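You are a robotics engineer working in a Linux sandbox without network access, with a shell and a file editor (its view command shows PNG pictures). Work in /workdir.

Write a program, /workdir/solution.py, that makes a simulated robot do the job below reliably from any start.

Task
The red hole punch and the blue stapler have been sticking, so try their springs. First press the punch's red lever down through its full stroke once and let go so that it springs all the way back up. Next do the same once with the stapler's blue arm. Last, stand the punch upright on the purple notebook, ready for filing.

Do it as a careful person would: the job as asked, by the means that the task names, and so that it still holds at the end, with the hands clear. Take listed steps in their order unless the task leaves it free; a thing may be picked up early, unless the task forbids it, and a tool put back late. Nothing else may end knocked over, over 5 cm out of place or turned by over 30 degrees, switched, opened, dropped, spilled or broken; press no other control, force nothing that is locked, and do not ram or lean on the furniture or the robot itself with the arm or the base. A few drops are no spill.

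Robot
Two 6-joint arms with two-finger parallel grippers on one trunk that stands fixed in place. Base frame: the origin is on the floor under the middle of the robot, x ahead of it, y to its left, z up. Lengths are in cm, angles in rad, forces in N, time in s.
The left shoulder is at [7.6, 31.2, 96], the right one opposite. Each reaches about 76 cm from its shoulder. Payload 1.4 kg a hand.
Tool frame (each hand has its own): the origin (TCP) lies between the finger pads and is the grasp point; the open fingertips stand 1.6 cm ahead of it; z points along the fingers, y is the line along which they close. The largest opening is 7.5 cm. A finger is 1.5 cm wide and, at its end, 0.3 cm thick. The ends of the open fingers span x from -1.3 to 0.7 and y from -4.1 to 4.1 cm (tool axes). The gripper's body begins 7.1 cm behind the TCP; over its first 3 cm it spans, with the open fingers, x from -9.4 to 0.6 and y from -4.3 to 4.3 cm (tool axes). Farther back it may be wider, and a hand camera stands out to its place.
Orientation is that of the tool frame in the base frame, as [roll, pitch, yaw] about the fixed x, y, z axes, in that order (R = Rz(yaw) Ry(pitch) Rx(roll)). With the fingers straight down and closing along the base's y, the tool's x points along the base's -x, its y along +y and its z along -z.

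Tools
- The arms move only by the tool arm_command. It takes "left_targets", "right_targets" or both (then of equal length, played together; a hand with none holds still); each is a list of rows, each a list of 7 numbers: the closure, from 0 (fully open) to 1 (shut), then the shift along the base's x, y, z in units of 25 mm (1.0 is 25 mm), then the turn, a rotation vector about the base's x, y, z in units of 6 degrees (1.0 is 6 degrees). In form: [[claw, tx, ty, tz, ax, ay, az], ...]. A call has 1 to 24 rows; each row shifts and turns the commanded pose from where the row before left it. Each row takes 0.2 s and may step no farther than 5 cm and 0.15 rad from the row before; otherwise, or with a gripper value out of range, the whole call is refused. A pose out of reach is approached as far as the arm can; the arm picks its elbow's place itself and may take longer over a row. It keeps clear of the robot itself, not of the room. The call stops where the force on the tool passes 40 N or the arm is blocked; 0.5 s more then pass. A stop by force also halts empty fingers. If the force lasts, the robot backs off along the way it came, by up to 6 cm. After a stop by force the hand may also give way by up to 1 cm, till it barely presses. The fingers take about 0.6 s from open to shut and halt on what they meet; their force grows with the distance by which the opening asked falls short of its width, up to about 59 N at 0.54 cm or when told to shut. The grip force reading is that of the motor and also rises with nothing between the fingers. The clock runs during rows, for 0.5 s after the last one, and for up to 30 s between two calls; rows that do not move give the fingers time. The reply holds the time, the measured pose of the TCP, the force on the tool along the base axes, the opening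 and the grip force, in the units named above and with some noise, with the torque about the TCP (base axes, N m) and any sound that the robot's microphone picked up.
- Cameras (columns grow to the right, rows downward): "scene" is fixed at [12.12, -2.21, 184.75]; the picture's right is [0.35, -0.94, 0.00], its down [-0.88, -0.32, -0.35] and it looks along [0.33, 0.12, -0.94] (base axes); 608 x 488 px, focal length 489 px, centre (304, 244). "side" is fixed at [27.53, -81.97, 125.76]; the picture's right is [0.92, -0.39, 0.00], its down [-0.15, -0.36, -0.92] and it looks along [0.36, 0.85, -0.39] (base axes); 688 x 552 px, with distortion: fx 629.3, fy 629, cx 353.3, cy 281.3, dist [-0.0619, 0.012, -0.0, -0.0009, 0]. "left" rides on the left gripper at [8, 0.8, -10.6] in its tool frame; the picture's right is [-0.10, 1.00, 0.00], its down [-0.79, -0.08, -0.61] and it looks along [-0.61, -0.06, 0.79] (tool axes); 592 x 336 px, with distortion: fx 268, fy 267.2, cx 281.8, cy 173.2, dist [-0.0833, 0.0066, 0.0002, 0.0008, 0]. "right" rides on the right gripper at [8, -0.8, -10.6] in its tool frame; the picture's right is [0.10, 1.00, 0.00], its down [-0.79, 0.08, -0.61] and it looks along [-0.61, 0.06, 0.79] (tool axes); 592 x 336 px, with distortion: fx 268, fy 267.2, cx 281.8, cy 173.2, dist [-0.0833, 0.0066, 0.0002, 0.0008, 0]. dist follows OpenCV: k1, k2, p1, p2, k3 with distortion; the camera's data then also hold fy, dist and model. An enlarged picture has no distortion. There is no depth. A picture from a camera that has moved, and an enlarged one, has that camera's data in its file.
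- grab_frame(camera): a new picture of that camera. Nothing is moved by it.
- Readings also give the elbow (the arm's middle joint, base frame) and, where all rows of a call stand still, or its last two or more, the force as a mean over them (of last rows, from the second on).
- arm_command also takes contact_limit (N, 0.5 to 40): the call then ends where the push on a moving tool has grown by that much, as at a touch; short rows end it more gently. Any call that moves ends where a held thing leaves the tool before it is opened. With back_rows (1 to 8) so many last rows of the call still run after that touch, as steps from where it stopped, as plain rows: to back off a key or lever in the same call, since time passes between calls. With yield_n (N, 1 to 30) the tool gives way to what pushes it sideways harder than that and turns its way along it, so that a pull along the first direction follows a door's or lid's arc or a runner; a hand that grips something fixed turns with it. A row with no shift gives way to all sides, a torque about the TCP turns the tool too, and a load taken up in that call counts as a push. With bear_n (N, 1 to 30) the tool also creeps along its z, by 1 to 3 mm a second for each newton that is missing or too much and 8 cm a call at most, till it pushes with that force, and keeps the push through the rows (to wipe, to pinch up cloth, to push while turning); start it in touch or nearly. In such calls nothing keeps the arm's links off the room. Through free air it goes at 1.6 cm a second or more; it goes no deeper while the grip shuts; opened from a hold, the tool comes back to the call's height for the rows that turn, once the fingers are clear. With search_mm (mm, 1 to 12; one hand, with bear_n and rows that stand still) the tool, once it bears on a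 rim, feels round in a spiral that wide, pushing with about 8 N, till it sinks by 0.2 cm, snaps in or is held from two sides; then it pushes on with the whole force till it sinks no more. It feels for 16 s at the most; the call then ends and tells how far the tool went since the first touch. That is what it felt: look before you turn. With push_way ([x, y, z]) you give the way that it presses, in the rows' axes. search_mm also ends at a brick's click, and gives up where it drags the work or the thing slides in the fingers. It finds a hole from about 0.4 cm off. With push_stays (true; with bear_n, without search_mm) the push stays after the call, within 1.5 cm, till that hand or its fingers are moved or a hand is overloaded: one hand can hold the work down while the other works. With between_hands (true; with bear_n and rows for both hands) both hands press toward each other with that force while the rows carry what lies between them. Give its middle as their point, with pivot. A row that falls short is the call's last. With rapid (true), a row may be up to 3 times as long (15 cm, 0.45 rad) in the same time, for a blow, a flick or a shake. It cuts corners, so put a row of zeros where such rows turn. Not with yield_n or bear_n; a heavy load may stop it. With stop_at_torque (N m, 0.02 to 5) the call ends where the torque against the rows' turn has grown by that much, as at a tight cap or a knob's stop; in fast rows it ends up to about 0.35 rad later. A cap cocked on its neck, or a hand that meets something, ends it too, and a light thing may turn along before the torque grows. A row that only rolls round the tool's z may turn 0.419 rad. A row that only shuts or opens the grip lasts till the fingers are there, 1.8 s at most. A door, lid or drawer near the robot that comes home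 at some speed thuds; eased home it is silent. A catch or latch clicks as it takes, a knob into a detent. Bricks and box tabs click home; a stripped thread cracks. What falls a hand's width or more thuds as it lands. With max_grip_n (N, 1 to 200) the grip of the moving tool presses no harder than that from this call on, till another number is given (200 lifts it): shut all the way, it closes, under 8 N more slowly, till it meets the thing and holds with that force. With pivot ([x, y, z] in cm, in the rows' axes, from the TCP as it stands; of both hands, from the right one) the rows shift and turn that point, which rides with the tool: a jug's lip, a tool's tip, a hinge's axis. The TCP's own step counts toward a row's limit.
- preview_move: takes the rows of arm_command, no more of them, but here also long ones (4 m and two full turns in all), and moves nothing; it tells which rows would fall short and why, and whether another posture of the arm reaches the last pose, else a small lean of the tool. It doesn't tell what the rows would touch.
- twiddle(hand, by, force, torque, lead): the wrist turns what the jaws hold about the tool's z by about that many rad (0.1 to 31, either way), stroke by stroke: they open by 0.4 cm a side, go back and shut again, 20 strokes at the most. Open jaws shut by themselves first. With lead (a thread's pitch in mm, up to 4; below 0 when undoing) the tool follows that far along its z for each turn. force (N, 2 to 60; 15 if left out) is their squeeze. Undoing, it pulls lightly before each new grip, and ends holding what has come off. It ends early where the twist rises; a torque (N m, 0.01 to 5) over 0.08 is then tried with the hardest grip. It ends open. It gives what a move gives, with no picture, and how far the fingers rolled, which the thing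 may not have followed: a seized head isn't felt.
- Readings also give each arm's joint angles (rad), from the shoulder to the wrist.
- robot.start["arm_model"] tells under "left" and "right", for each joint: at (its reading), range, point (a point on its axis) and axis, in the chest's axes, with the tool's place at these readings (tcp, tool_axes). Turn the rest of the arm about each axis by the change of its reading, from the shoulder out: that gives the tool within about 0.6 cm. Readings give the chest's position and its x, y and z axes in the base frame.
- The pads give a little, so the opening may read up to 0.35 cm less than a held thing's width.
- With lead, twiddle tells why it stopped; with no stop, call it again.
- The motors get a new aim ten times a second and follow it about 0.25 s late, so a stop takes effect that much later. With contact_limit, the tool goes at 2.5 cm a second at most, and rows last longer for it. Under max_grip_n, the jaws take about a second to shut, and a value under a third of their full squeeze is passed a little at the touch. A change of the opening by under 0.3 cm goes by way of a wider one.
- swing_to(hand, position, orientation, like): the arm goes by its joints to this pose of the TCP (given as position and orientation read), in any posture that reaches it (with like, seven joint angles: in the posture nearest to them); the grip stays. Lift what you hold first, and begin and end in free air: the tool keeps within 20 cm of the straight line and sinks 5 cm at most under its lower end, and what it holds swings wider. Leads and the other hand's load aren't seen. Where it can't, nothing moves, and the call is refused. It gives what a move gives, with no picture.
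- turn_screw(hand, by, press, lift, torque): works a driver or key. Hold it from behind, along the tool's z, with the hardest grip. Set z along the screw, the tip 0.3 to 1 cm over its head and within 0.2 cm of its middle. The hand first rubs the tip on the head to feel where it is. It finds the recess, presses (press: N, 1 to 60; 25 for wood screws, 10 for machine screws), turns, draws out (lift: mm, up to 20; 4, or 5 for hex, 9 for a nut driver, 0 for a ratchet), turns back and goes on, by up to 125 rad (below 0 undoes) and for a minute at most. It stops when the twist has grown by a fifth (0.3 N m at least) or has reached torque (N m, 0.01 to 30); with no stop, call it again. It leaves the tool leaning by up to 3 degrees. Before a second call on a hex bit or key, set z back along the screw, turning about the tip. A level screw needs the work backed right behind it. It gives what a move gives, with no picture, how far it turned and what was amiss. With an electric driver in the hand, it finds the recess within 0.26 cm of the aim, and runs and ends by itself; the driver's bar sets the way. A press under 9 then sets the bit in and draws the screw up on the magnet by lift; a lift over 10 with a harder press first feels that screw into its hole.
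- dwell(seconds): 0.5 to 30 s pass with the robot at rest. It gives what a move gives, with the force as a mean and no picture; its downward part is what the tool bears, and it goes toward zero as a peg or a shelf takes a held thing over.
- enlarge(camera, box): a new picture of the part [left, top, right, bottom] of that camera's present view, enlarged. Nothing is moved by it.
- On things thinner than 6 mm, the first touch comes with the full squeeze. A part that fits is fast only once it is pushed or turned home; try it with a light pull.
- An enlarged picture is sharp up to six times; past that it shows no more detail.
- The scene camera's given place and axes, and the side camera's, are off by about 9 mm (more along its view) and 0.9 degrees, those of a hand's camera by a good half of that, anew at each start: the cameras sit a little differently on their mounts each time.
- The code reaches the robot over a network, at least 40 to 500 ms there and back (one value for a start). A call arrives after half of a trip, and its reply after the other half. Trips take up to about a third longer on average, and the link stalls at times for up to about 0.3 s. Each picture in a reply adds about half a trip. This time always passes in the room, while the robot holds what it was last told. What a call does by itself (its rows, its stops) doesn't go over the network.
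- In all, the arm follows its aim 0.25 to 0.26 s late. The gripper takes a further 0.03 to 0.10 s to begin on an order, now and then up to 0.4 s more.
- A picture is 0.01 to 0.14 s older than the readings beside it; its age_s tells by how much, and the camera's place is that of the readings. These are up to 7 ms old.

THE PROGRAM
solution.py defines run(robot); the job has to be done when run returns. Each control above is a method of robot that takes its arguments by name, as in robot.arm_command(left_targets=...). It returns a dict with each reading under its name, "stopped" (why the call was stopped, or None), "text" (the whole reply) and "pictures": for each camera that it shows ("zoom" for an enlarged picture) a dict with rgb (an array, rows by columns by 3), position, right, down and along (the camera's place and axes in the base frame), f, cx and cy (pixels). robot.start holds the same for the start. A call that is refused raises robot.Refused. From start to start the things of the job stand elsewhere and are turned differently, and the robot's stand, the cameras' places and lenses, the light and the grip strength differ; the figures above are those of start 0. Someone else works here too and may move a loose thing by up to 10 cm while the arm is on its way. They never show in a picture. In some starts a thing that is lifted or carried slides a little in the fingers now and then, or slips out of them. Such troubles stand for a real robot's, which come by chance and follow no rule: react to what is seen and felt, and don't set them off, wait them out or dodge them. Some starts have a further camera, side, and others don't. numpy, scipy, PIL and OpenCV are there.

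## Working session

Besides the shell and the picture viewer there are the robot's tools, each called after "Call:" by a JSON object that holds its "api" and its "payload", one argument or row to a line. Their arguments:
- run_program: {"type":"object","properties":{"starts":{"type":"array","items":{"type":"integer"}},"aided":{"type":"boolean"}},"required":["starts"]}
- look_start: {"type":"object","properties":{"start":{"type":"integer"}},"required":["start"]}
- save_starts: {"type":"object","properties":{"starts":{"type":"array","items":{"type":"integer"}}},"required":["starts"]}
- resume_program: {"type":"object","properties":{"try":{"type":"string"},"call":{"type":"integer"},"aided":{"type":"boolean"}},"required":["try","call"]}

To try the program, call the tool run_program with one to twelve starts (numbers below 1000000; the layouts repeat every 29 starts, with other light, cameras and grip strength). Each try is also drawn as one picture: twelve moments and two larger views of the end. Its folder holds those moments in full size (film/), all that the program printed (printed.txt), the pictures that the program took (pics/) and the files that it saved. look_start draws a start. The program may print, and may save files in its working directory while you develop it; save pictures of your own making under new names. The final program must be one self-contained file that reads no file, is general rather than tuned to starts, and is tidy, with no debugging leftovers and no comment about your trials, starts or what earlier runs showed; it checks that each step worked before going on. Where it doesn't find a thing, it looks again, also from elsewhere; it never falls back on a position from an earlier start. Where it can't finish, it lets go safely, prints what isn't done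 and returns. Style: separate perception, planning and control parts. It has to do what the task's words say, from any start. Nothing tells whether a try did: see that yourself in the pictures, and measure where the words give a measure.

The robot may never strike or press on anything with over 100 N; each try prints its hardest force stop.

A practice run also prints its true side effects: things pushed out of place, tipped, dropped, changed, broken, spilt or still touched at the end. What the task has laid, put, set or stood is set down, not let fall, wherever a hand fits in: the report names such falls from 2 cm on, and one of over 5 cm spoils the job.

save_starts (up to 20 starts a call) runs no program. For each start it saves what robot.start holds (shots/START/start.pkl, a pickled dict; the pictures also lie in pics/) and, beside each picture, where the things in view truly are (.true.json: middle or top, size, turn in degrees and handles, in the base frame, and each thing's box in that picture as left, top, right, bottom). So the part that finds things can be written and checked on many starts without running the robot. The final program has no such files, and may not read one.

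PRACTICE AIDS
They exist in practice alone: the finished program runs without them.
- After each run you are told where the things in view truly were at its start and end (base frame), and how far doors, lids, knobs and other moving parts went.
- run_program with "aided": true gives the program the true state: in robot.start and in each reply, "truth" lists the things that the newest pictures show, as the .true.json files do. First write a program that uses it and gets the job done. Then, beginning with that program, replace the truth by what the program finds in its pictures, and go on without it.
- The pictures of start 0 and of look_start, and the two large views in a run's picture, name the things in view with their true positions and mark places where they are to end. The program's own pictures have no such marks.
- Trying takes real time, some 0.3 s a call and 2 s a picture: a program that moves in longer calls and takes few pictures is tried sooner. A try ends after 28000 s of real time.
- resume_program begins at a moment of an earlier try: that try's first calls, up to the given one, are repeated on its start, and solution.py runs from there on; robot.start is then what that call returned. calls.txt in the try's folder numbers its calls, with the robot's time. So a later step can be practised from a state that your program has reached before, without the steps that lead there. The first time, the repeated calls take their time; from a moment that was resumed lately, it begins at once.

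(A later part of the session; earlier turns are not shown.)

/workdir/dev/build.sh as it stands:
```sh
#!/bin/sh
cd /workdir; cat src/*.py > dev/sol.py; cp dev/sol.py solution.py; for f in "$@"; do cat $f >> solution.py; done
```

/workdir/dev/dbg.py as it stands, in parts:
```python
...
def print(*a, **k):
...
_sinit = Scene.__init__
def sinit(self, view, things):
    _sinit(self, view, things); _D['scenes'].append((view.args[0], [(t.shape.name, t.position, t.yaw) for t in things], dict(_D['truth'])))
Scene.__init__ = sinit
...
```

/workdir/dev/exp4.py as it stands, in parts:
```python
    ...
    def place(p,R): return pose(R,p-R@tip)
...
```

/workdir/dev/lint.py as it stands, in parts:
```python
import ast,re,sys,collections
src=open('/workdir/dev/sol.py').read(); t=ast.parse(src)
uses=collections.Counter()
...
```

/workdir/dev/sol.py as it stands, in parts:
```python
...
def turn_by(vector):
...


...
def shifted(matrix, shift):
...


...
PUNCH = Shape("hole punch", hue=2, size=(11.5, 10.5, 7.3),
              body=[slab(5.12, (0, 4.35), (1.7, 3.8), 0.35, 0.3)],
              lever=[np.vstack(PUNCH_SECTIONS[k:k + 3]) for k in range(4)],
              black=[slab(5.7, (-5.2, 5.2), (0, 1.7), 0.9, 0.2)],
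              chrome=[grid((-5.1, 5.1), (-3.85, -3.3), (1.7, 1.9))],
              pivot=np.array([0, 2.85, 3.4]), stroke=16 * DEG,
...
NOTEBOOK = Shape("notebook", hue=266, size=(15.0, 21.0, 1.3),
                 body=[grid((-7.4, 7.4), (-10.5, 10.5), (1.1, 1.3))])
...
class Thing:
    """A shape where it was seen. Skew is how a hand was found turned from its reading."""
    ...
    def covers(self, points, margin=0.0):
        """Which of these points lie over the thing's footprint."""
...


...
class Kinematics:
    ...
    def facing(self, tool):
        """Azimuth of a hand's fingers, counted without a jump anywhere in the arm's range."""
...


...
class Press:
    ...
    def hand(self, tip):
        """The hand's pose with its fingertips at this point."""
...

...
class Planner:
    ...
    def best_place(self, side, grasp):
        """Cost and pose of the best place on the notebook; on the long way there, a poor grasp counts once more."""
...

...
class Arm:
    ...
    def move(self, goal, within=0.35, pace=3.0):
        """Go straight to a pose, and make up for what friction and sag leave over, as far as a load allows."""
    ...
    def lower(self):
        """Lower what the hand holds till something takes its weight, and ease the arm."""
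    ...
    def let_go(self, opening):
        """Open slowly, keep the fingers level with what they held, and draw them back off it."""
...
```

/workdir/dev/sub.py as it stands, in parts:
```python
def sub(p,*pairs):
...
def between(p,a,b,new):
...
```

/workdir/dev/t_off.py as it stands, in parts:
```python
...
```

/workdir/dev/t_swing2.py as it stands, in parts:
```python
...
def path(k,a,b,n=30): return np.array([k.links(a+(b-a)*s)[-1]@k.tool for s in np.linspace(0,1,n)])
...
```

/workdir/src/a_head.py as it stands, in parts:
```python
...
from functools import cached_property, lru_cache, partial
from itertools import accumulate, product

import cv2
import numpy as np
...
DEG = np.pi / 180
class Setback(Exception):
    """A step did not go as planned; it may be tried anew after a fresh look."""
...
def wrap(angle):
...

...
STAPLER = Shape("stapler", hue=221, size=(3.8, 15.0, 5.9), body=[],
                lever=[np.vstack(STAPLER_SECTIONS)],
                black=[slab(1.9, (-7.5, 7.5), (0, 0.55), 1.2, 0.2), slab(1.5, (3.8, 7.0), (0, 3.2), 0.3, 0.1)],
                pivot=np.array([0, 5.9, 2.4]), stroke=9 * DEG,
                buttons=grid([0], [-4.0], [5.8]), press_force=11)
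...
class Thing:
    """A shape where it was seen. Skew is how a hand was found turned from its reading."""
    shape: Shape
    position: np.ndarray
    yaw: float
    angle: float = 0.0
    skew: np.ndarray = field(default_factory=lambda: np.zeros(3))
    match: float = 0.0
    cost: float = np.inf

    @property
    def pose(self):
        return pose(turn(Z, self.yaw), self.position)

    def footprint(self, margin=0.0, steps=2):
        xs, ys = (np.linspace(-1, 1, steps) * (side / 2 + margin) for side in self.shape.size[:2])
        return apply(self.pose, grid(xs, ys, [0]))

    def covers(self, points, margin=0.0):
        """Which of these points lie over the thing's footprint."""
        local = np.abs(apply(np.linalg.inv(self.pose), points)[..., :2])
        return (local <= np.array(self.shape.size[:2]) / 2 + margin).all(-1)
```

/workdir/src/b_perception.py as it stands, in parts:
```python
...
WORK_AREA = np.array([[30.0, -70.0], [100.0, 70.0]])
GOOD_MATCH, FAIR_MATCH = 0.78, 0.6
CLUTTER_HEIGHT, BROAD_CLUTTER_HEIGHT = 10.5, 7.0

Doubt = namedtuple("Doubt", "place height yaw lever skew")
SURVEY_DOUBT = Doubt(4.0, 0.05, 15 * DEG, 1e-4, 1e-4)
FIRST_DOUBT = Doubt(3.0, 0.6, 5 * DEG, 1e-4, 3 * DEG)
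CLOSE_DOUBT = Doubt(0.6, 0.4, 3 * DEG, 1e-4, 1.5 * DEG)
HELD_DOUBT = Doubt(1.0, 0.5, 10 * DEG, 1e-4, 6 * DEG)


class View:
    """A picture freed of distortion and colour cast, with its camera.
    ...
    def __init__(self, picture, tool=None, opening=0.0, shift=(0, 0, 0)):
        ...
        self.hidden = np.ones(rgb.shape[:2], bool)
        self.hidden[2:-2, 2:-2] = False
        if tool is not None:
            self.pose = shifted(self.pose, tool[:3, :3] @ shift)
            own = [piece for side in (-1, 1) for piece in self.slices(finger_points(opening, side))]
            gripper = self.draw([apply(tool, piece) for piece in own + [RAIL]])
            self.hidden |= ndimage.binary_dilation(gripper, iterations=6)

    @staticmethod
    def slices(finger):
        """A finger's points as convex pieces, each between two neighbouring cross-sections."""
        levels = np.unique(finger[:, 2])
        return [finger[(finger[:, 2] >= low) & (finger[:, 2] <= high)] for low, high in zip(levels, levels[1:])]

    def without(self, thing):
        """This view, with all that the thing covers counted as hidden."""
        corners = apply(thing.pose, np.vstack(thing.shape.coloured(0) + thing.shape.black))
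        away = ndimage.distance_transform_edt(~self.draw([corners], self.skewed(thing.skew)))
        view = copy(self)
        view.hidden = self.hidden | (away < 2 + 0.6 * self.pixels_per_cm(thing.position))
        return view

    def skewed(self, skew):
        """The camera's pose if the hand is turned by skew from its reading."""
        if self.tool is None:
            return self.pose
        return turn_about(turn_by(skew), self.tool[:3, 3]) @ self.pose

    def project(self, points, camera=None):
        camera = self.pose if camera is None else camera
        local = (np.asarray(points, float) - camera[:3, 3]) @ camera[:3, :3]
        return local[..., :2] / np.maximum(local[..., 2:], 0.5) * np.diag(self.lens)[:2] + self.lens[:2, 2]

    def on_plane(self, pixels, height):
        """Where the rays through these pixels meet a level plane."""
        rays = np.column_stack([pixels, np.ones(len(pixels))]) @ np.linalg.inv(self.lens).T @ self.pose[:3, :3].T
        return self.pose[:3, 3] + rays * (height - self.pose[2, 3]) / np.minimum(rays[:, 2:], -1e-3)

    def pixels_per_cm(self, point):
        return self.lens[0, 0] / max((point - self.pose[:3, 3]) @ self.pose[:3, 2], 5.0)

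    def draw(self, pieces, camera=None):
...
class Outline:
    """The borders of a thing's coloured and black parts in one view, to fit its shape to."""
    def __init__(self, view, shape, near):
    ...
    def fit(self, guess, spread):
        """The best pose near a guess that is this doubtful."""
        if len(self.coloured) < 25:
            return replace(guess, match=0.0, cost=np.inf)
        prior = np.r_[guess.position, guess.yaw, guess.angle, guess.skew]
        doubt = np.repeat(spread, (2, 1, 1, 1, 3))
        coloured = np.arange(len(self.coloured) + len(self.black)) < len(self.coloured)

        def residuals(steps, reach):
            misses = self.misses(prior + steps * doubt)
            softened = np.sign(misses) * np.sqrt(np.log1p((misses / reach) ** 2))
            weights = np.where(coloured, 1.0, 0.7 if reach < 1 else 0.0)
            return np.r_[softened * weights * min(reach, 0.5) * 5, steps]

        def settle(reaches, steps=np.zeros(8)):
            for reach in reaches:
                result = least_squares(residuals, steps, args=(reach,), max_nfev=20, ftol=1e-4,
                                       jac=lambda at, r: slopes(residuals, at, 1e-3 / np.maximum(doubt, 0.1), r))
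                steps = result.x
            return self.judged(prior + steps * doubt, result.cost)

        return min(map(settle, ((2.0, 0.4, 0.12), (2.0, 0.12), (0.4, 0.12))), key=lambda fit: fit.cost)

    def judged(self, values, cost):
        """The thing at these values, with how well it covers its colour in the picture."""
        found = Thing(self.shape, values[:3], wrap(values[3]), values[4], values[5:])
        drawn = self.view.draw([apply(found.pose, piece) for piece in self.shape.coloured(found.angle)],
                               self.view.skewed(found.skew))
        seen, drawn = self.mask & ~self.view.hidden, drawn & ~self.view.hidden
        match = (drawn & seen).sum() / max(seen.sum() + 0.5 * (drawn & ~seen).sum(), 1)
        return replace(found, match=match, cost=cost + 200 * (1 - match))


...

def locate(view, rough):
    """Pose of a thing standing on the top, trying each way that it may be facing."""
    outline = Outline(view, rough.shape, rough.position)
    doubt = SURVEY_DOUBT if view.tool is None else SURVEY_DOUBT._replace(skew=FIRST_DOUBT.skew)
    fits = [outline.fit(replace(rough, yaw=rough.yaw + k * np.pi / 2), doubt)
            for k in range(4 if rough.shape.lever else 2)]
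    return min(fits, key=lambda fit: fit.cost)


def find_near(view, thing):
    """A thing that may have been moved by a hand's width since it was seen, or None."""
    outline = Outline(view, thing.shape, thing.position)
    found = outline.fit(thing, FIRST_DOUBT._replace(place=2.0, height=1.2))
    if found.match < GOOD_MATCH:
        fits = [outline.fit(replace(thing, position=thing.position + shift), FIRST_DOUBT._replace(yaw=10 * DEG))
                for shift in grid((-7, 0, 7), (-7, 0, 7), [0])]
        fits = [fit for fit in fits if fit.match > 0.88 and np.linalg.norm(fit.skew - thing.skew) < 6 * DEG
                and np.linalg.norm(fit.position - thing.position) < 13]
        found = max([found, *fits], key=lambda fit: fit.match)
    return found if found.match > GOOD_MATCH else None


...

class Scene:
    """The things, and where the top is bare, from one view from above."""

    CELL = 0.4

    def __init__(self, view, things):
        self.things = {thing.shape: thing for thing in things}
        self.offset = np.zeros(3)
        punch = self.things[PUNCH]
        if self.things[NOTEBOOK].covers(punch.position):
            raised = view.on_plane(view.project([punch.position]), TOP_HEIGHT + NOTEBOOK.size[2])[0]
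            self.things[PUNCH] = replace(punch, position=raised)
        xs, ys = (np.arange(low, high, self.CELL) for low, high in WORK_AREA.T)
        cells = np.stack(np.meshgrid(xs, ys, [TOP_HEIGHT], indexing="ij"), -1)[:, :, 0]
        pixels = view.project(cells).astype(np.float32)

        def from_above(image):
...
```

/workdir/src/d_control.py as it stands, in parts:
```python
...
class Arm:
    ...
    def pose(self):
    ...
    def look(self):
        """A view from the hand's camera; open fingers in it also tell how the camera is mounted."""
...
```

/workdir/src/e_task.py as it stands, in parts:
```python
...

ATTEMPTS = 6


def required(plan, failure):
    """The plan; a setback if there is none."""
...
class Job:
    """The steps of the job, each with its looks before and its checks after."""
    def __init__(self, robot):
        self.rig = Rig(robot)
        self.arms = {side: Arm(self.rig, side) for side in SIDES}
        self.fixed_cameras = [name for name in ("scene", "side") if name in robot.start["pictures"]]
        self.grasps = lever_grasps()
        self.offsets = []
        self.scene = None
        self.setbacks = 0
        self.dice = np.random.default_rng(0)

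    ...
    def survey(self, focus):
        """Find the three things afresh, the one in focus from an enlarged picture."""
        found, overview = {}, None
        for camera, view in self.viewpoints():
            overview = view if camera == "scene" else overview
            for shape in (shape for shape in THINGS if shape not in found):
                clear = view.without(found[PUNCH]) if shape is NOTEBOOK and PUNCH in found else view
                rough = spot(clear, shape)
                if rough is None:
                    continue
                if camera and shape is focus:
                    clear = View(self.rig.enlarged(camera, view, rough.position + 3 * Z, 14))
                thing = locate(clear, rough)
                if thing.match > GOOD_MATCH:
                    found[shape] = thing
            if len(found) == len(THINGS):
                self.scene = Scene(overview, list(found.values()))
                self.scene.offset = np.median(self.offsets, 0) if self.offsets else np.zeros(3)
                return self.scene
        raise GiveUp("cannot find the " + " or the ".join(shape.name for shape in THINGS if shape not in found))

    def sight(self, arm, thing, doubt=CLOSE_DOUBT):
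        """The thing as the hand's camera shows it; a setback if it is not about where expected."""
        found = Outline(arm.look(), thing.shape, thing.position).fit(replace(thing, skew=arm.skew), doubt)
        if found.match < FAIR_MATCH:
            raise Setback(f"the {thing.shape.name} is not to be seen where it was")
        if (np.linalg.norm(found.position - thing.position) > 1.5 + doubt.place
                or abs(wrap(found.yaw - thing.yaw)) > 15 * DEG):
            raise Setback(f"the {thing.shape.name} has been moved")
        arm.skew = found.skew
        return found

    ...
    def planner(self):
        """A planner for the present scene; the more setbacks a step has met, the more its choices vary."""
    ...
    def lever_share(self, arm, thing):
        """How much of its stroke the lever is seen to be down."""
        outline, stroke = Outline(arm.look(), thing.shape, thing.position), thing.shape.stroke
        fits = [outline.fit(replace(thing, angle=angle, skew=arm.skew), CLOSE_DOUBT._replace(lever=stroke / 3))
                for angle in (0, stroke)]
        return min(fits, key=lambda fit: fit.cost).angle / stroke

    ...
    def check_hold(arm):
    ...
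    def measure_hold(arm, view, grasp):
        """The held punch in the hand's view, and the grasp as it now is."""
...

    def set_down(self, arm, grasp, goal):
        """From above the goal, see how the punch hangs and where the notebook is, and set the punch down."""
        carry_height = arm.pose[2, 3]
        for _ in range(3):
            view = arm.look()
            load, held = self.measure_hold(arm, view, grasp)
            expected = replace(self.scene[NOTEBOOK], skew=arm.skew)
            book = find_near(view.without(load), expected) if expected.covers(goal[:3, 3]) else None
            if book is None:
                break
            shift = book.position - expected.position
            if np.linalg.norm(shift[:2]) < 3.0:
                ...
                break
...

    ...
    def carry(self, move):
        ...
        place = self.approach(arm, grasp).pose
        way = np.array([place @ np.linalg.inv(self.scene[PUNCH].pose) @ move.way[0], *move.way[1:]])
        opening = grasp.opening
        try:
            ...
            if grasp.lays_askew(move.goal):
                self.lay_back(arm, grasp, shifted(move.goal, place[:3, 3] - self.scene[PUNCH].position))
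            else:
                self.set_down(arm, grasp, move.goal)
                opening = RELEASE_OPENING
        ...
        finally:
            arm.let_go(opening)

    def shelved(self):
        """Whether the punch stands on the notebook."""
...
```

```bash
cd /workdir; cat > /tmp/e.py <<'EOF'
import sys; sys.path.insert(0,'/workdir/dev')
from sub import *
between('src/b_perception.py','def locate(view, rough):','def find_near','''def locate(view, rough, facing=None):
    """Pose of a thing standing on the top; where the picture leaves it open, it has the facing given."""
    doubt = SURVEY_DOUBT if view.tool is None else SURVEY_DOUBT._replace(skew=FIRST_DOUBT.skew)
    fits = Outline(view, rough.shape, rough.position).fit_each_way(rough, doubt)
    return min(fits, key=lambda fit: fit.cost - (0 if facing is None else FACING_TRUST * np.cos(fit.yaw - facing)))


''')
sub('src/b_perception.py',('''    def judged(self, values, cost):
''','''    def fit_each_way(self, guess, spread):
        """A fit for each way that the thing may be facing."""
        return [self.fit(replace(guess, yaw=guess.yaw + k * np.pi / 2), spread)
                for k in range(4 if self.shape.lever else 2)]

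    def judged(self, values, cost):
'''),
('GOOD_MATCH, FAIR_MATCH = 0.78, 0.6\n','GOOD_MATCH, FAIR_MATCH = 0.78, 0.6\nFACING_TRUST = 6.0\n'),
('FIRST_DOUBT._replace(place=2.0, height=1.2)','FIRST_DOUBT._replace(place=2.0, height=1.2)'))
between('src/e_task.py','    def sight(self','    @property\n    def planner','''    @staticmethod
    def confirm(arm, found, expected, reach):
        """Accept what a hand's camera shows of a thing; a setback if it is not about where expected."""
        if found.match < FAIR_MATCH:
            raise Setback(f"the {found.shape.name} is not to be seen where it was")
        if np.linalg.norm(found.position - expected.position) > reach or abs(wrap(found.yaw - expected.yaw)) > 15 * DEG:
            raise Setback(f"the {found.shape.name} does not stand as it seemed to")
        arm.skew = found.skew
        return found

    def first_sight(self, arm, shape):
        """The first close look at a thing, which settles its facing and tells how far off the scene camera is."""
        thing = self.scene[shape]
        found = min(Outline(arm.look(), shape, thing.position).fit_each_way(thing, FIRST_DOUBT), key=by_cost)
        if found.match > GOOD_MATCH:
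            self.facings[shape] = found.yaw
        self.confirm(arm, found, thing, reach=5.5)
        self.offsets.append((found.position - self.scene.things[shape].position) * (1, 1, 0))
        return found

    def sight(self, arm, thing):
        """A further close look at a thing."""
        found = Outline(arm.look(), thing.shape, thing.position).fit(replace(thing, skew=arm.skew), CLOSE_DOUBT)
        return self.confirm(arm, found, thing, reach=2.1)

''')
sub('src/e_task.py',('thing = locate(clear, rough)','thing = locate(clear, rough, self.facings.get(shape))'),
('        self.offsets = []\n','        self.offsets = []\n        self.facings = {STAPLER: -np.pi / 2}  # its ends look alike from above: first try the nearer one\n'),
('min(fits, key=lambda fit: fit.cost).angle','min(fits, key=by_cost).angle'))
sub('src/b_perception.py',('(0.4, 0.12))), key=lambda fit: fit.cost)','(0.4, 0.12))), key=by_cost)'),
('HELD_DOUBT = Doubt(1.0, 0.5, 10 * DEG, 1e-4, 6 * DEG)\n','HELD_DOUBT = Doubt(1.0, 0.5, 10 * DEG, 1e-4, 6 * DEG)\nby_cost = attrgetter("cost")\n'))
sub('src/a_head.py',('from itertools import accumulate, product\n','from itertools import accumulate, product\nfrom operator import attrgetter\n'))
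EOF
python3 /tmp/e.py; grep -n "skew" src/d_control.py src/e_task.py
```

```text
src/d_control.py:57:        self.skew = np.zeros(3)
src/d_control.py:128:        return pose(turn_by(-self.skew) @ goal[:3, :3], goal[:3, 3])
src/d_control.py:149:        self.parked, self.skew = False, np.zeros(3)
src/d_control.py:229:        rest, self.skew = shifted(self.pose, -0.3 * Z), np.zeros(3)
src/e_task.py:75:        arm.skew = found.skew
src/e_task.py:90:        found = Outline(arm.look(), thing.shape, thing.position).fit(replace(thing, skew=arm.skew), CLOSE_DOUBT)
src/e_task.py:105:        fits = [outline.fit(replace(thing, angle=angle, skew=arm.skew), CLOSE_DOUBT._replace(lever=stroke / 3))
src/e_task.py:196:            seen = view.pose @ np.linalg.inv(view.skewed(load.skew)) @ load.pose
src/e_task.py:206:            expected = replace(self.scene[NOTEBOOK], skew=arm.skew)
src/e_task.py:212:                arm.skew, goal = book.skew, shifted(goal, shift)
src/e_task.py:243:            if grasp.lays_askew(move.goal):
```

```bash
cd /workdir; cat > /tmp/e.py <<'EOF'
import sys; sys.path.insert(0,'/workdir/dev')
from sub import *
between('src/e_task.py','    @staticmethod\n    def confirm','    @property\n    def planner','''    @staticmethod
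    def confirm(arm, found, expected, tolerance):
        """Accept what a hand's camera shows of a thing; a setback if it is not about where expected."""
        if found.match < FAIR_MATCH:
            raise Setback(f"the {found.shape.name} is not to be seen where it was")
        shift, turned = found.position - expected.position, wrap(found.yaw - expected.yaw)
        if np.linalg.norm(shift[:2]) > tolerance or abs(turned) > 15 * DEG:
            raise Setback(f"the {found.shape.name} does not stand as it did")
        arm.skew = found.skew
        return found

    def first_sight(self, arm, shape):
        """The first close look at a thing, which settles its facing and tells how far off the scene camera is."""
        thing = self.scene[shape]
        found = min(Outline(arm.look(), shape, thing.position).fit_each_way(thing, FIRST_DOUBT), key=by_cost)
        if found.match > GOOD_MATCH:
            self.facings[shape] = found.yaw
            self.offsets.append((found.position - self.scene.things[shape].position) * (1, 1, 0))
        return self.confirm(arm, found, thing, MOST_OFFSET)

    def sight(self, arm, thing):
        """A further close look at a thing."""
        found = Outline(arm.look(), thing.shape, thing.position).fit(replace(thing, skew=arm.skew), CLOSE_DOUBT)
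        return self.confirm(arm, found, thing, tolerance=2.0)

''')
sub('src/e_task.py',('''                self.scene = Scene(overview, list(found.values()))
                self.scene.offset = np.median(self.offsets, 0) if self.offsets else np.zeros(3)
''','''                self.scene = Scene(overview, list(found.values()), camera_offset(self.offsets))
'''))
sub('src/b_perception.py',('FACING_TRUST = 6.0\n','FACING_TRUST, MOST_OFFSET = 6.0, 4.5\n'),
('''    def __init__(self, view, things):
        self.things = {thing.shape: thing for thing in things}
        self.offset = np.zeros(3)
''','''    def __init__(self, view, things, offset=np.zeros(3)):
        self.things = {thing.shape: thing for thing in things}
        self.offset = offset
'''),
('''class Scene:
''','''def camera_offset(offsets):
    """How far off the scene camera is, from close looks; a lone large offset is that of a thing since moved."""
    agreed = [each for each in offsets if sum(np.linalg.norm(each - other) < 2.5 for other in offsets) > 1]
    small = [each for each in offsets if np.linalg.norm(each) < MOST_OFFSET]
    return np.median(agreed or small or [np.zeros(3)], 0)


class Scene:
'''))
sub('src/d_control.py',('        self.skew = np.zeros(3)\n        self.mount','        self.own_skew = np.zeros(3)\n        self.mount'),
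('''    @property
    def tip(self):
''','''    @property
    def skew(self):
        """How the hand was last seen to be turned from its reading; this turns along with the hand."""
        return self.pose[:3, :3] @ self.own_skew

    @skew.setter
    def skew(self, skew):
        self.own_skew = skew @ self.pose[:3, :3]

    @property
    def tip(self):
'''),
('return pose(turn_by(-self.skew) @ goal[:3, :3], goal[:3, 3])','return goal @ pose(turn_by(-self.own_skew))'))
sub('dev/dbg.py',('''def sinit(self, view, things):
    _sinit(self, view, things);''','''def sinit(self, view, things, offset):
    _sinit(self, view, things, offset);'''))
EOF
python3 /tmp/e.py; sh dev/build.sh dev/dbg.py; python3 dev/lint.py
cat > dev/t_book2.py <<'EOF'
"""notebook fit at set-down with other priors"""
import sys,os; sys.path.insert(0,'dev')
from t_plan import *
from multiprocessing import Pool
np.set_printoptions(precision=1,suppress=True,linewidth=200,sign=' ',floatmode='fixed')
def one(d):
    D=pickle.load(open(d+'/dump.pkl','rb')); F=D['fits']; out=[]
    for i,f in enumerate(F):
        if f['name']=='notebook' and F[i-1]['name']=='hole punch' and F[i-2]['name']=='hole punch' and F[i-2]['n']<f['n'] and F[i-1]['true']:
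            held,pk=F[i-1],F[i-2]; v=View(*D['views'][f['n']]); vp=D['views'][pk['n']][1]
            load=Thing(PUNCH,*held['found']); w=v.without(load); p,y,a,s=f['guess']
            s2=v.tool[:3,:3]@vp[:3,:3].T@pk['found'][3]; dz=pk['found'][0][2]-80
            herr=held['found'][0]-held['true'][0]; row=[]
            for sk,z,dh,ds in ((s,0,1.2,3),(s2,0,1.2,3),(s2,dz,1.2,3),(s2,dz+1,1.2,3),(s2,dz+1,2.0,3),(s2,dz+1,0.6,3),(s2,dz+1,0.6,5)):
                b=Outline(w,NOTEBOOK,p).fit(Thing(NOTEBOOK,p+z*Z,y,0,sk),FIRST_DOUBT._replace(place=2.0,height=dh,skew=ds*DEG))
                row.append((b.position-f['true'][0]-herr))
            out.append((d[5:],np.array(row)))
    return out
if __name__=='__main__':
    ds=[d for p in sys.argv[1:] for d in sorted(glob.glob(f'runs/{p}*'))]
    R=[r for o in Pool(2).map(one,ds) for r in o]
    E=np.array([np.linalg.norm(r[:,:2],axis=1) for _,r in R])
    for (n,r),e in zip(R,E):
        if e.max()>1.5: print(n,e)
    np.set_printoptions(precision=2); print('mean',E.mean(0),'rms',np.sqrt((E**2).mean(0)),'max',E.max(0), len(E))
EOF
python3 dev/t_book2.py 025 027 030 032 033 035
```

```text
unused ['_', '__getitem__', '__init__', '__setitem__', 'run']
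undefined []
1483 lines 
027_start90 [ 2.9  2.9  2.3  1.7  1.8  1.6  1.8]
027_start92 [ 1.1  1.6  1.4  0.9  1.0  0.8  1.1]
030_start117 [ 1.7  1.4  1.4  1.5  1.5  1.6  0.9]
030_start119 [ 3.1  3.1  2.5  1.9  2.0  1.7  2.1]
030_start119 [ 2.3  2.3  1.2  0.8  1.0  0.8  0.7]
030_start128 [ 1.7  1.9  1.7  1.3  1.4  1.3  1.3]
032_start186 [ 2.7  2.7  2.7  2.7  2.7  2.7  2.7]
033_start175 [ 0.5  0.6  0.4  1.5  1.2  1.8  1.9]
033_start204 [ 1.1  0.9  0.5  1.3  0.5  1.9  1.8]
mean [ 0.86  0.87  0.79  0.77  0.76  0.86  0.94] rms [ 1.14  1.14  1.00  0.94  0.93  1.01  1.10] max [ 3.12  3.12  2.73  2.73  2.73  2.73  2.73] 41
```

```bash
cd /workdir; cat > /tmp/e.py <<'EOF'
import sys; sys.path.insert(0,'/workdir/dev')
from sub import *
between('src/e_task.py','    def set_down(self','    @staticmethod\n    def lay_back','''    def set_down(self, arm, grasp, goal, droop):
        """From above the goal, see how the punch hangs and where the notebook is, and set the punch down.

        Droop is how far the hand is below its reading: to its camera, everything seems that much higher.
        """
        carry_height = arm.pose[2, 3]
        for _ in range(3):
            view, known = arm.look(), self.scene[NOTEBOOK]
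            load, held = self.measure_hold(arm, view, grasp)
            expected = replace(known, position=known.position + droop * Z, skew=arm.skew)
            book = find_near(view.without(load), expected) if known.covers(goal[:3, 3]) else None
            if book is None:
                break
            shift, droop = (book.position - known.position) * (1, 1, 0), book.position[2] - known.position[2]
            if np.linalg.norm(shift) < 3.0:
                arm.skew, goal = book.skew, shifted(goal, shift)
                break
            self.scene[NOTEBOOK] = replace(book, position=known.position + shift)
            goal = required(self.planner.best_place(arm.side, grasp)[1], "cannot reach the notebook")
            above = goal @ grasp.held
            arm.move(shifted(above, (carry_height - above[2, 3]) * Z), within=1.0, pace=2.0)
        arm.move(shifted(goal @ held.held, (5.0 + droop) * Z), within=1.0, pace=2.0)
        self.check_hold(arm)
        arm.lower()

''')
sub('src/e_task.py',('''        way = np.array([place @ np.linalg.inv(self.scene[PUNCH].pose) @ move.way[0], *move.way[1:]])
''','''        offset = place[:3, 3] - self.scene[PUNCH].position
        way = shifted(move.way, max(offset[2], 0) * Z)
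        way[0] = place @ np.linalg.inv(self.scene[PUNCH].pose) @ move.way[0]
'''),
('shifted(move.goal, place[:3, 3] - self.scene[PUNCH].position))','shifted(move.goal, offset))'),
('self.set_down(arm, grasp, move.goal)','self.set_down(arm, grasp, move.goal, droop=offset[2] + LOAD_DROOP)'),
('ATTEMPTS = 6\n','ATTEMPTS = 6\nLOAD_DROOP = 0.7\n'),
('''            arm.let_go(opening)
''','''            arm.let_go(opening)
            self.facings.pop(PUNCH, None)
'''))
sub('src/b_perception.py',('place=2.0, height=1.2','place=2.0, height=1.5'))
EOF
python3 /tmp/e.py; sh dev/build.sh dev/dbg.py; python3 dev/lint.py; cat > dev/x8.py <<'EOF'

# ---- the stapler is first taken the wrong way round
_ji = Job.__init__
def _jinit(self, robot):
    _ji(self, robot); self.facings[STAPLER] = np.pi / 2
Job.__init__ = _jinit
EOF
sh dev/build.sh dev/dbg.py dev/x8.py
```

```text
unused ['_', '__getitem__', '__init__', '__setitem__', 'run']
undefined []
1490 lines 
```

Call:
{"api": "run_program", "payload": {
  "starts": [20,16,119,186],
  "aided": true
}}

```text
start 20: the program ran to its end; ended at 226 s after 145 calls; force stops 0; side effects: none; picture: runs/036_start20/film.png
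truly, at the start (base frame, cm): hole punch lever middle [63.3, 23.9, 85.8], turned to -0.0 degrees (shut 0.0, open 16.0); stapler arm middle [59.1, 10.0, 84.1], turned to -0.0 degrees (shut 0.0, open 9.0); hole punch middle [63.2, 24.9, 81.9], turned 4.0 degrees; notebook middle [61.0, -22.0, 80.6], turned 0.0 degrees; sponge middle [58.7, -40.0, 81.6]; mug middle [60.7, -3.0, 84.7], turned 150.0 degrees; spray bottle middle [76.7, -38.0, 93.5], turned -90.0 degrees; spray bottle trigger middle [76.7, -34.3, 102.5], turned to -0.0 degrees (shut 0.0, open 20.0); stapler middle [59.0, 10.0, 81.6], turned 0.0 degrees; tumbler middle [78.7, -10.0, 84.6], turned 0.0 degrees
truly, at the end (base frame, cm): hole punch lever middle [60.2, -21.9, 87.1], turned to -0.0 degrees (shut 0.0, open 16.0); stapler arm middle [59.1, 10.0, 84.1], turned to -0.0 degrees (shut 0.0, open 9.0); hole punch middle [61.2, -21.7, 83.2], turned -79.0 degrees; notebook middle [61.0, -22.0, 80.6], turned 0.0 degrees; sponge middle [58.7, -40.0, 81.6]
truly, parts that move: hole punch lever turns from 0 (shut) to 16 (open) degrees: -0 at the start, -0 to 16 on the way, -0 at the end; stapler arm turns from 0 (shut) to 9 (open) degrees: -0 at the start, -0 to 9 on the way, -0 at the end; spray bottle trigger turns from 0 (shut) to 20 (open) degrees: -0 at the start, -0 to -0 on the way, -0 at the end; top sideboard drawer slides from 0 (shut) to 308 (open) mm: 0 at the start, 0 to 0 on the way, 0 at the end
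Trying again: the stapler does not stand as it did
Done.

start 16: the program ran to its end; ended at 170 s after 125 calls; force stops 0; side effects: none; picture: runs/036_start16/film.png
truly, at the start (base frame, cm): hole punch lever middle [60.6, 20.4, 85.8], turned to -0.0 degrees (shut 0.0, open 16.0); stapler arm middle [59.1, 5.0, 84.1], turned to -0.0 degrees (shut 0.0, open 9.0); hole punch middle [61.4, 21.0, 81.9], turned -54.0 degrees; notebook middle [61.0, -27.0, 80.6], turned 0.0 degrees; sponge middle [58.7, -45.0, 81.6]; mug middle [60.7, -8.0, 84.7], turned 150.0 degrees; spray bottle middle [76.7, -43.0, 93.5], turned -90.0 degrees; spray bottle trigger middle [76.7, -39.3, 102.5], turned to -0.0 degrees (shut 0.0, open 20.0); stapler middle [59.0, 5.0, 81.6], turned 0.0 degrees; tumbler middle [78.7, -15.0, 84.6], turned 0.0 degrees
truly, at the end (base frame, cm): hole punch lever middle [60.8, -27.0, 87.1], turned to -0.0 degrees (shut 0.0, open 16.0); stapler arm middle [59.1, 5.0, 84.1], turned to -0.0 degrees (shut 0.0, open 9.0); hole punch middle [61.9, -27.0, 83.2], turned -91.0 degrees; notebook middle [61.0, -27.0, 80.6], turned 0.0 degrees; sponge middle [58.7, -45.0, 81.6]
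truly, parts that move: hole punch lever turns from 0 (shut) to 16 (open) degrees: -0 at the start, -0 to 16 on the way, -0 at the end; stapler arm turns from 0 (shut) to 9 (open) degrees: -0 at the start, -0 to 9 on the way, -0 at the end; spray bottle trigger turns from 0 (shut) to 20 (open) degrees: -0 at the start, -0 to -0 on the way, -0 at the end; top sideboard drawer slides from 0 (shut) to 308 (open) mm: 0 at the start, 0 to 0 on the way, 0 at the end
Trying again: the hole punch does not stand as it did
Trying again: the stapler does not stand as it did
Done.

start 119: the program ran to its end; ended at 158 s after 95 calls; force stops 0; side effects: none; picture: runs/036_start119/film.png
truly, at the start (base frame, cm): hole punch lever middle [52.8, 27.8, 85.8], turned to -0.0 degrees (shut 0.0, open 16.0); stapler arm middle [59.1, 10.0, 84.1], turned to -0.0 degrees (shut 0.0, open 9.0); hole punch middle [53.4, 26.9, 81.9], turned -147.0 degrees; notebook middle [57.3, -21.0, 80.6], turned 101.0 degrees; sponge middle [58.7, -40.0, 81.6]; mug middle [60.7, -3.0, 84.7], turned 150.0 degrees; spray bottle middle [76.7, -38.0, 93.5], turned -90.0 degrees; spray bottle trigger middle [76.7, -34.3, 102.5], turned to -0.0 degrees (shut 0.0, open 20.0); tumbler middle [78.7, -10.0, 84.6], turned 0.0 degrees
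truly, at the end (base frame, cm): hole punch lever middle [57.5, -19.0, 87.1], turned to -0.0 degrees (shut 0.0, open 16.0); stapler arm middle [59.1, 10.0, 84.1], turned to -0.0 degrees (shut 0.0, open 9.0); hole punch middle [57.6, -20.0, 83.2], turned -172.0 degrees; notebook middle [57.5, -21.3, 80.6], turned 102.0 degrees; sponge middle [58.7, -40.0, 81.6]
truly, parts that move: hole punch lever turns from 0 (shut) to 16 (open) degrees: -0 at the start, -0 to 16 on the way, -0 at the end; stapler arm turns from 0 (shut) to 9 (open) degrees: -0 at the start, -0 to 9 on the way, -0 at the end; spray bottle trigger turns from 0 (shut) to 20 (open) degrees: -0 at the start, -0 to -0 on the way, -0 at the end; top sideboard drawer slides from 0 (shut) to 308 (open) mm: 0 at the start, 0 to 0 on the way, 0 at the end
Done.

start 186: the program ran to its end; ended at 157 s after 98 calls; force stops 0; side effects: none; picture: runs/036_start186/film.png
truly, at the start (base frame, cm): hole punch lever middle [51.6, 25.4, 85.8], turned to -0.0 degrees (shut 0.0, open 16.0); stapler arm middle [59.1, 10.0, 84.1], turned to -0.0 degrees (shut 0.0, open 9.0); hole punch middle [51.4, 24.4, 81.9], turned 169.0 degrees; notebook middle [58.0, -22.8, 80.6], turned 98.0 degrees; sponge middle [58.7, -40.0, 81.6]; mug middle [60.7, -3.0, 84.7], turned 150.0 degrees; spray bottle middle [76.7, -38.0, 93.5], turned -90.0 degrees; stapler middle [59.0, 10.0, 81.6], turned 0.0 degrees; spray bottle trigger middle [76.7, -34.3, 102.5], turned to -0.0 degrees (shut 0.0, open 20.0); tumbler middle [78.7, -10.0, 84.6], turned 0.0 degrees
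truly, at the end (base frame, cm): hole punch lever middle [58.3, -20.1, 87.1], turned to -0.0 degrees (shut 0.0, open 16.0); stapler arm middle [59.1, 10.0, 84.1], turned to -0.0 degrees (shut 0.0, open 9.0); hole punch middle [58.3, -21.1, 83.2], turned 180.0 degrees; notebook middle [58.0, -22.8, 80.6], turned 98.0 degrees; sponge middle [58.7, -40.0, 81.6]
truly, parts that move: hole punch lever turns from 0 (shut) to 16 (open) degrees: -0 at the start, -0 to 16 on the way, -0 at the end; stapler arm turns from 0 (shut) to 9 (open) degrees: -0 at the start, -0 to 9 on the way, -0 at the end; spray bottle trigger turns from 0 (shut) to 20 (open) degrees: -0 at the start, -0 to -0 on the way, -0 at the end; top sideboard drawer slides from 0 (shut) to 308 (open) mm: 0 at the start, 0 to 0 on the way, 0 at the end
Done.
```

```bash
cd /workdir; python3 dev/sum.py 036; python3 dev/t_off.py 036
```

```text
036_start16 left s65 0.00 x0 | >>> Trying again: the hole punch does not stand as it did | left s70 0.00 x0 | P16.0@13.6N/17.9#43 | left s55 0.57 x0 | >>> Trying again: the stapler does not stand as it did | left s60 0.00 x0 | S9.0@8.3N/11.2#75 | right d-15/m0/n2.2 final [ 61.32 -26.51 81.32] yaw -90 h 16.2 | >>> Done.
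036_start20 left s55 0.00 x0 | P16.0@14.1N/16.6#25 | left s50 0.00 x0 | >>> Trying again: the stapler does not stand as it did | left s65 0.00 x0 | S9.0@3.2N/11.7#58 | left d-90/m35/n2.2 aside [53.57 29.69 80. ] yaw -15 h 8.5 | tilt38#96 | right d-29/m0/u2.2 final [ 62.31 -22.11 81.33] yaw -80 h 16.2 | >>> Done.
036_start119 left s75 0.00 x0 | P16.0@14.3N/17.3#25 | left s65 0.00 x0 | S9.0@7.1N/11.2#49 | left d44/m10/n2.2 final [ 58.14 -21.13 81.32] yaw -170 h 16.2 | tilt16#74 | BLOCK#78 | >>> Done.
036_start186 left s80 0.00 x0 | P16.0@15.2N/17.2#26 | left s65 0.00 x0 | S9.0@5.9N/12.1#51 | left d90/m35/n2.2 final [ 57.82 -21.85 81.27] yaw 180 h 16.2 | tilt39#78 | tilt12#82 | >>> Done.
036_start16  r pick [-2.4  0.3  2.7] sk [-6.5  5.0  0.6] | held [-2.0 -0.2  3.9] | book [-0.8  0.0  2.8] sk [-1.2  6.5  0.4] rel [ 1.2  0.2]
036_start20  r pick [ 0.2 -0.1  1.4] sk [-6.1 -4.1  0.6] | held [ 0.4 -0.6  1.0] | book [ 0.2 -0.1  1.7] sk [-6.3  2.3  0.7] rel [-0.2  0.5]
036_start119 l pick [-0.3  0.0  1.0] sk [-0.7  3.3  1.1] | held [-0.5 -0.7  3.2] | book [-0.7  0.0  2.5] sk [ 3.2  2.8  1.0] rel [-0.2  0.7]
036_start186 l pick [ 0.6  0.3  0.7] sk [ 1.8  1.9  1.1] | held [-1.1 -1.1  3.9] | book [-0.2  0.9  1.4] sk [ 0.8  1.7  2.1] rel [ 0.9  2.1]
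```

```bash
cd /workdir; cp -r src dev/src_v8; sh dev/build.sh dev/dbg.py
```

```text
(no output)
```

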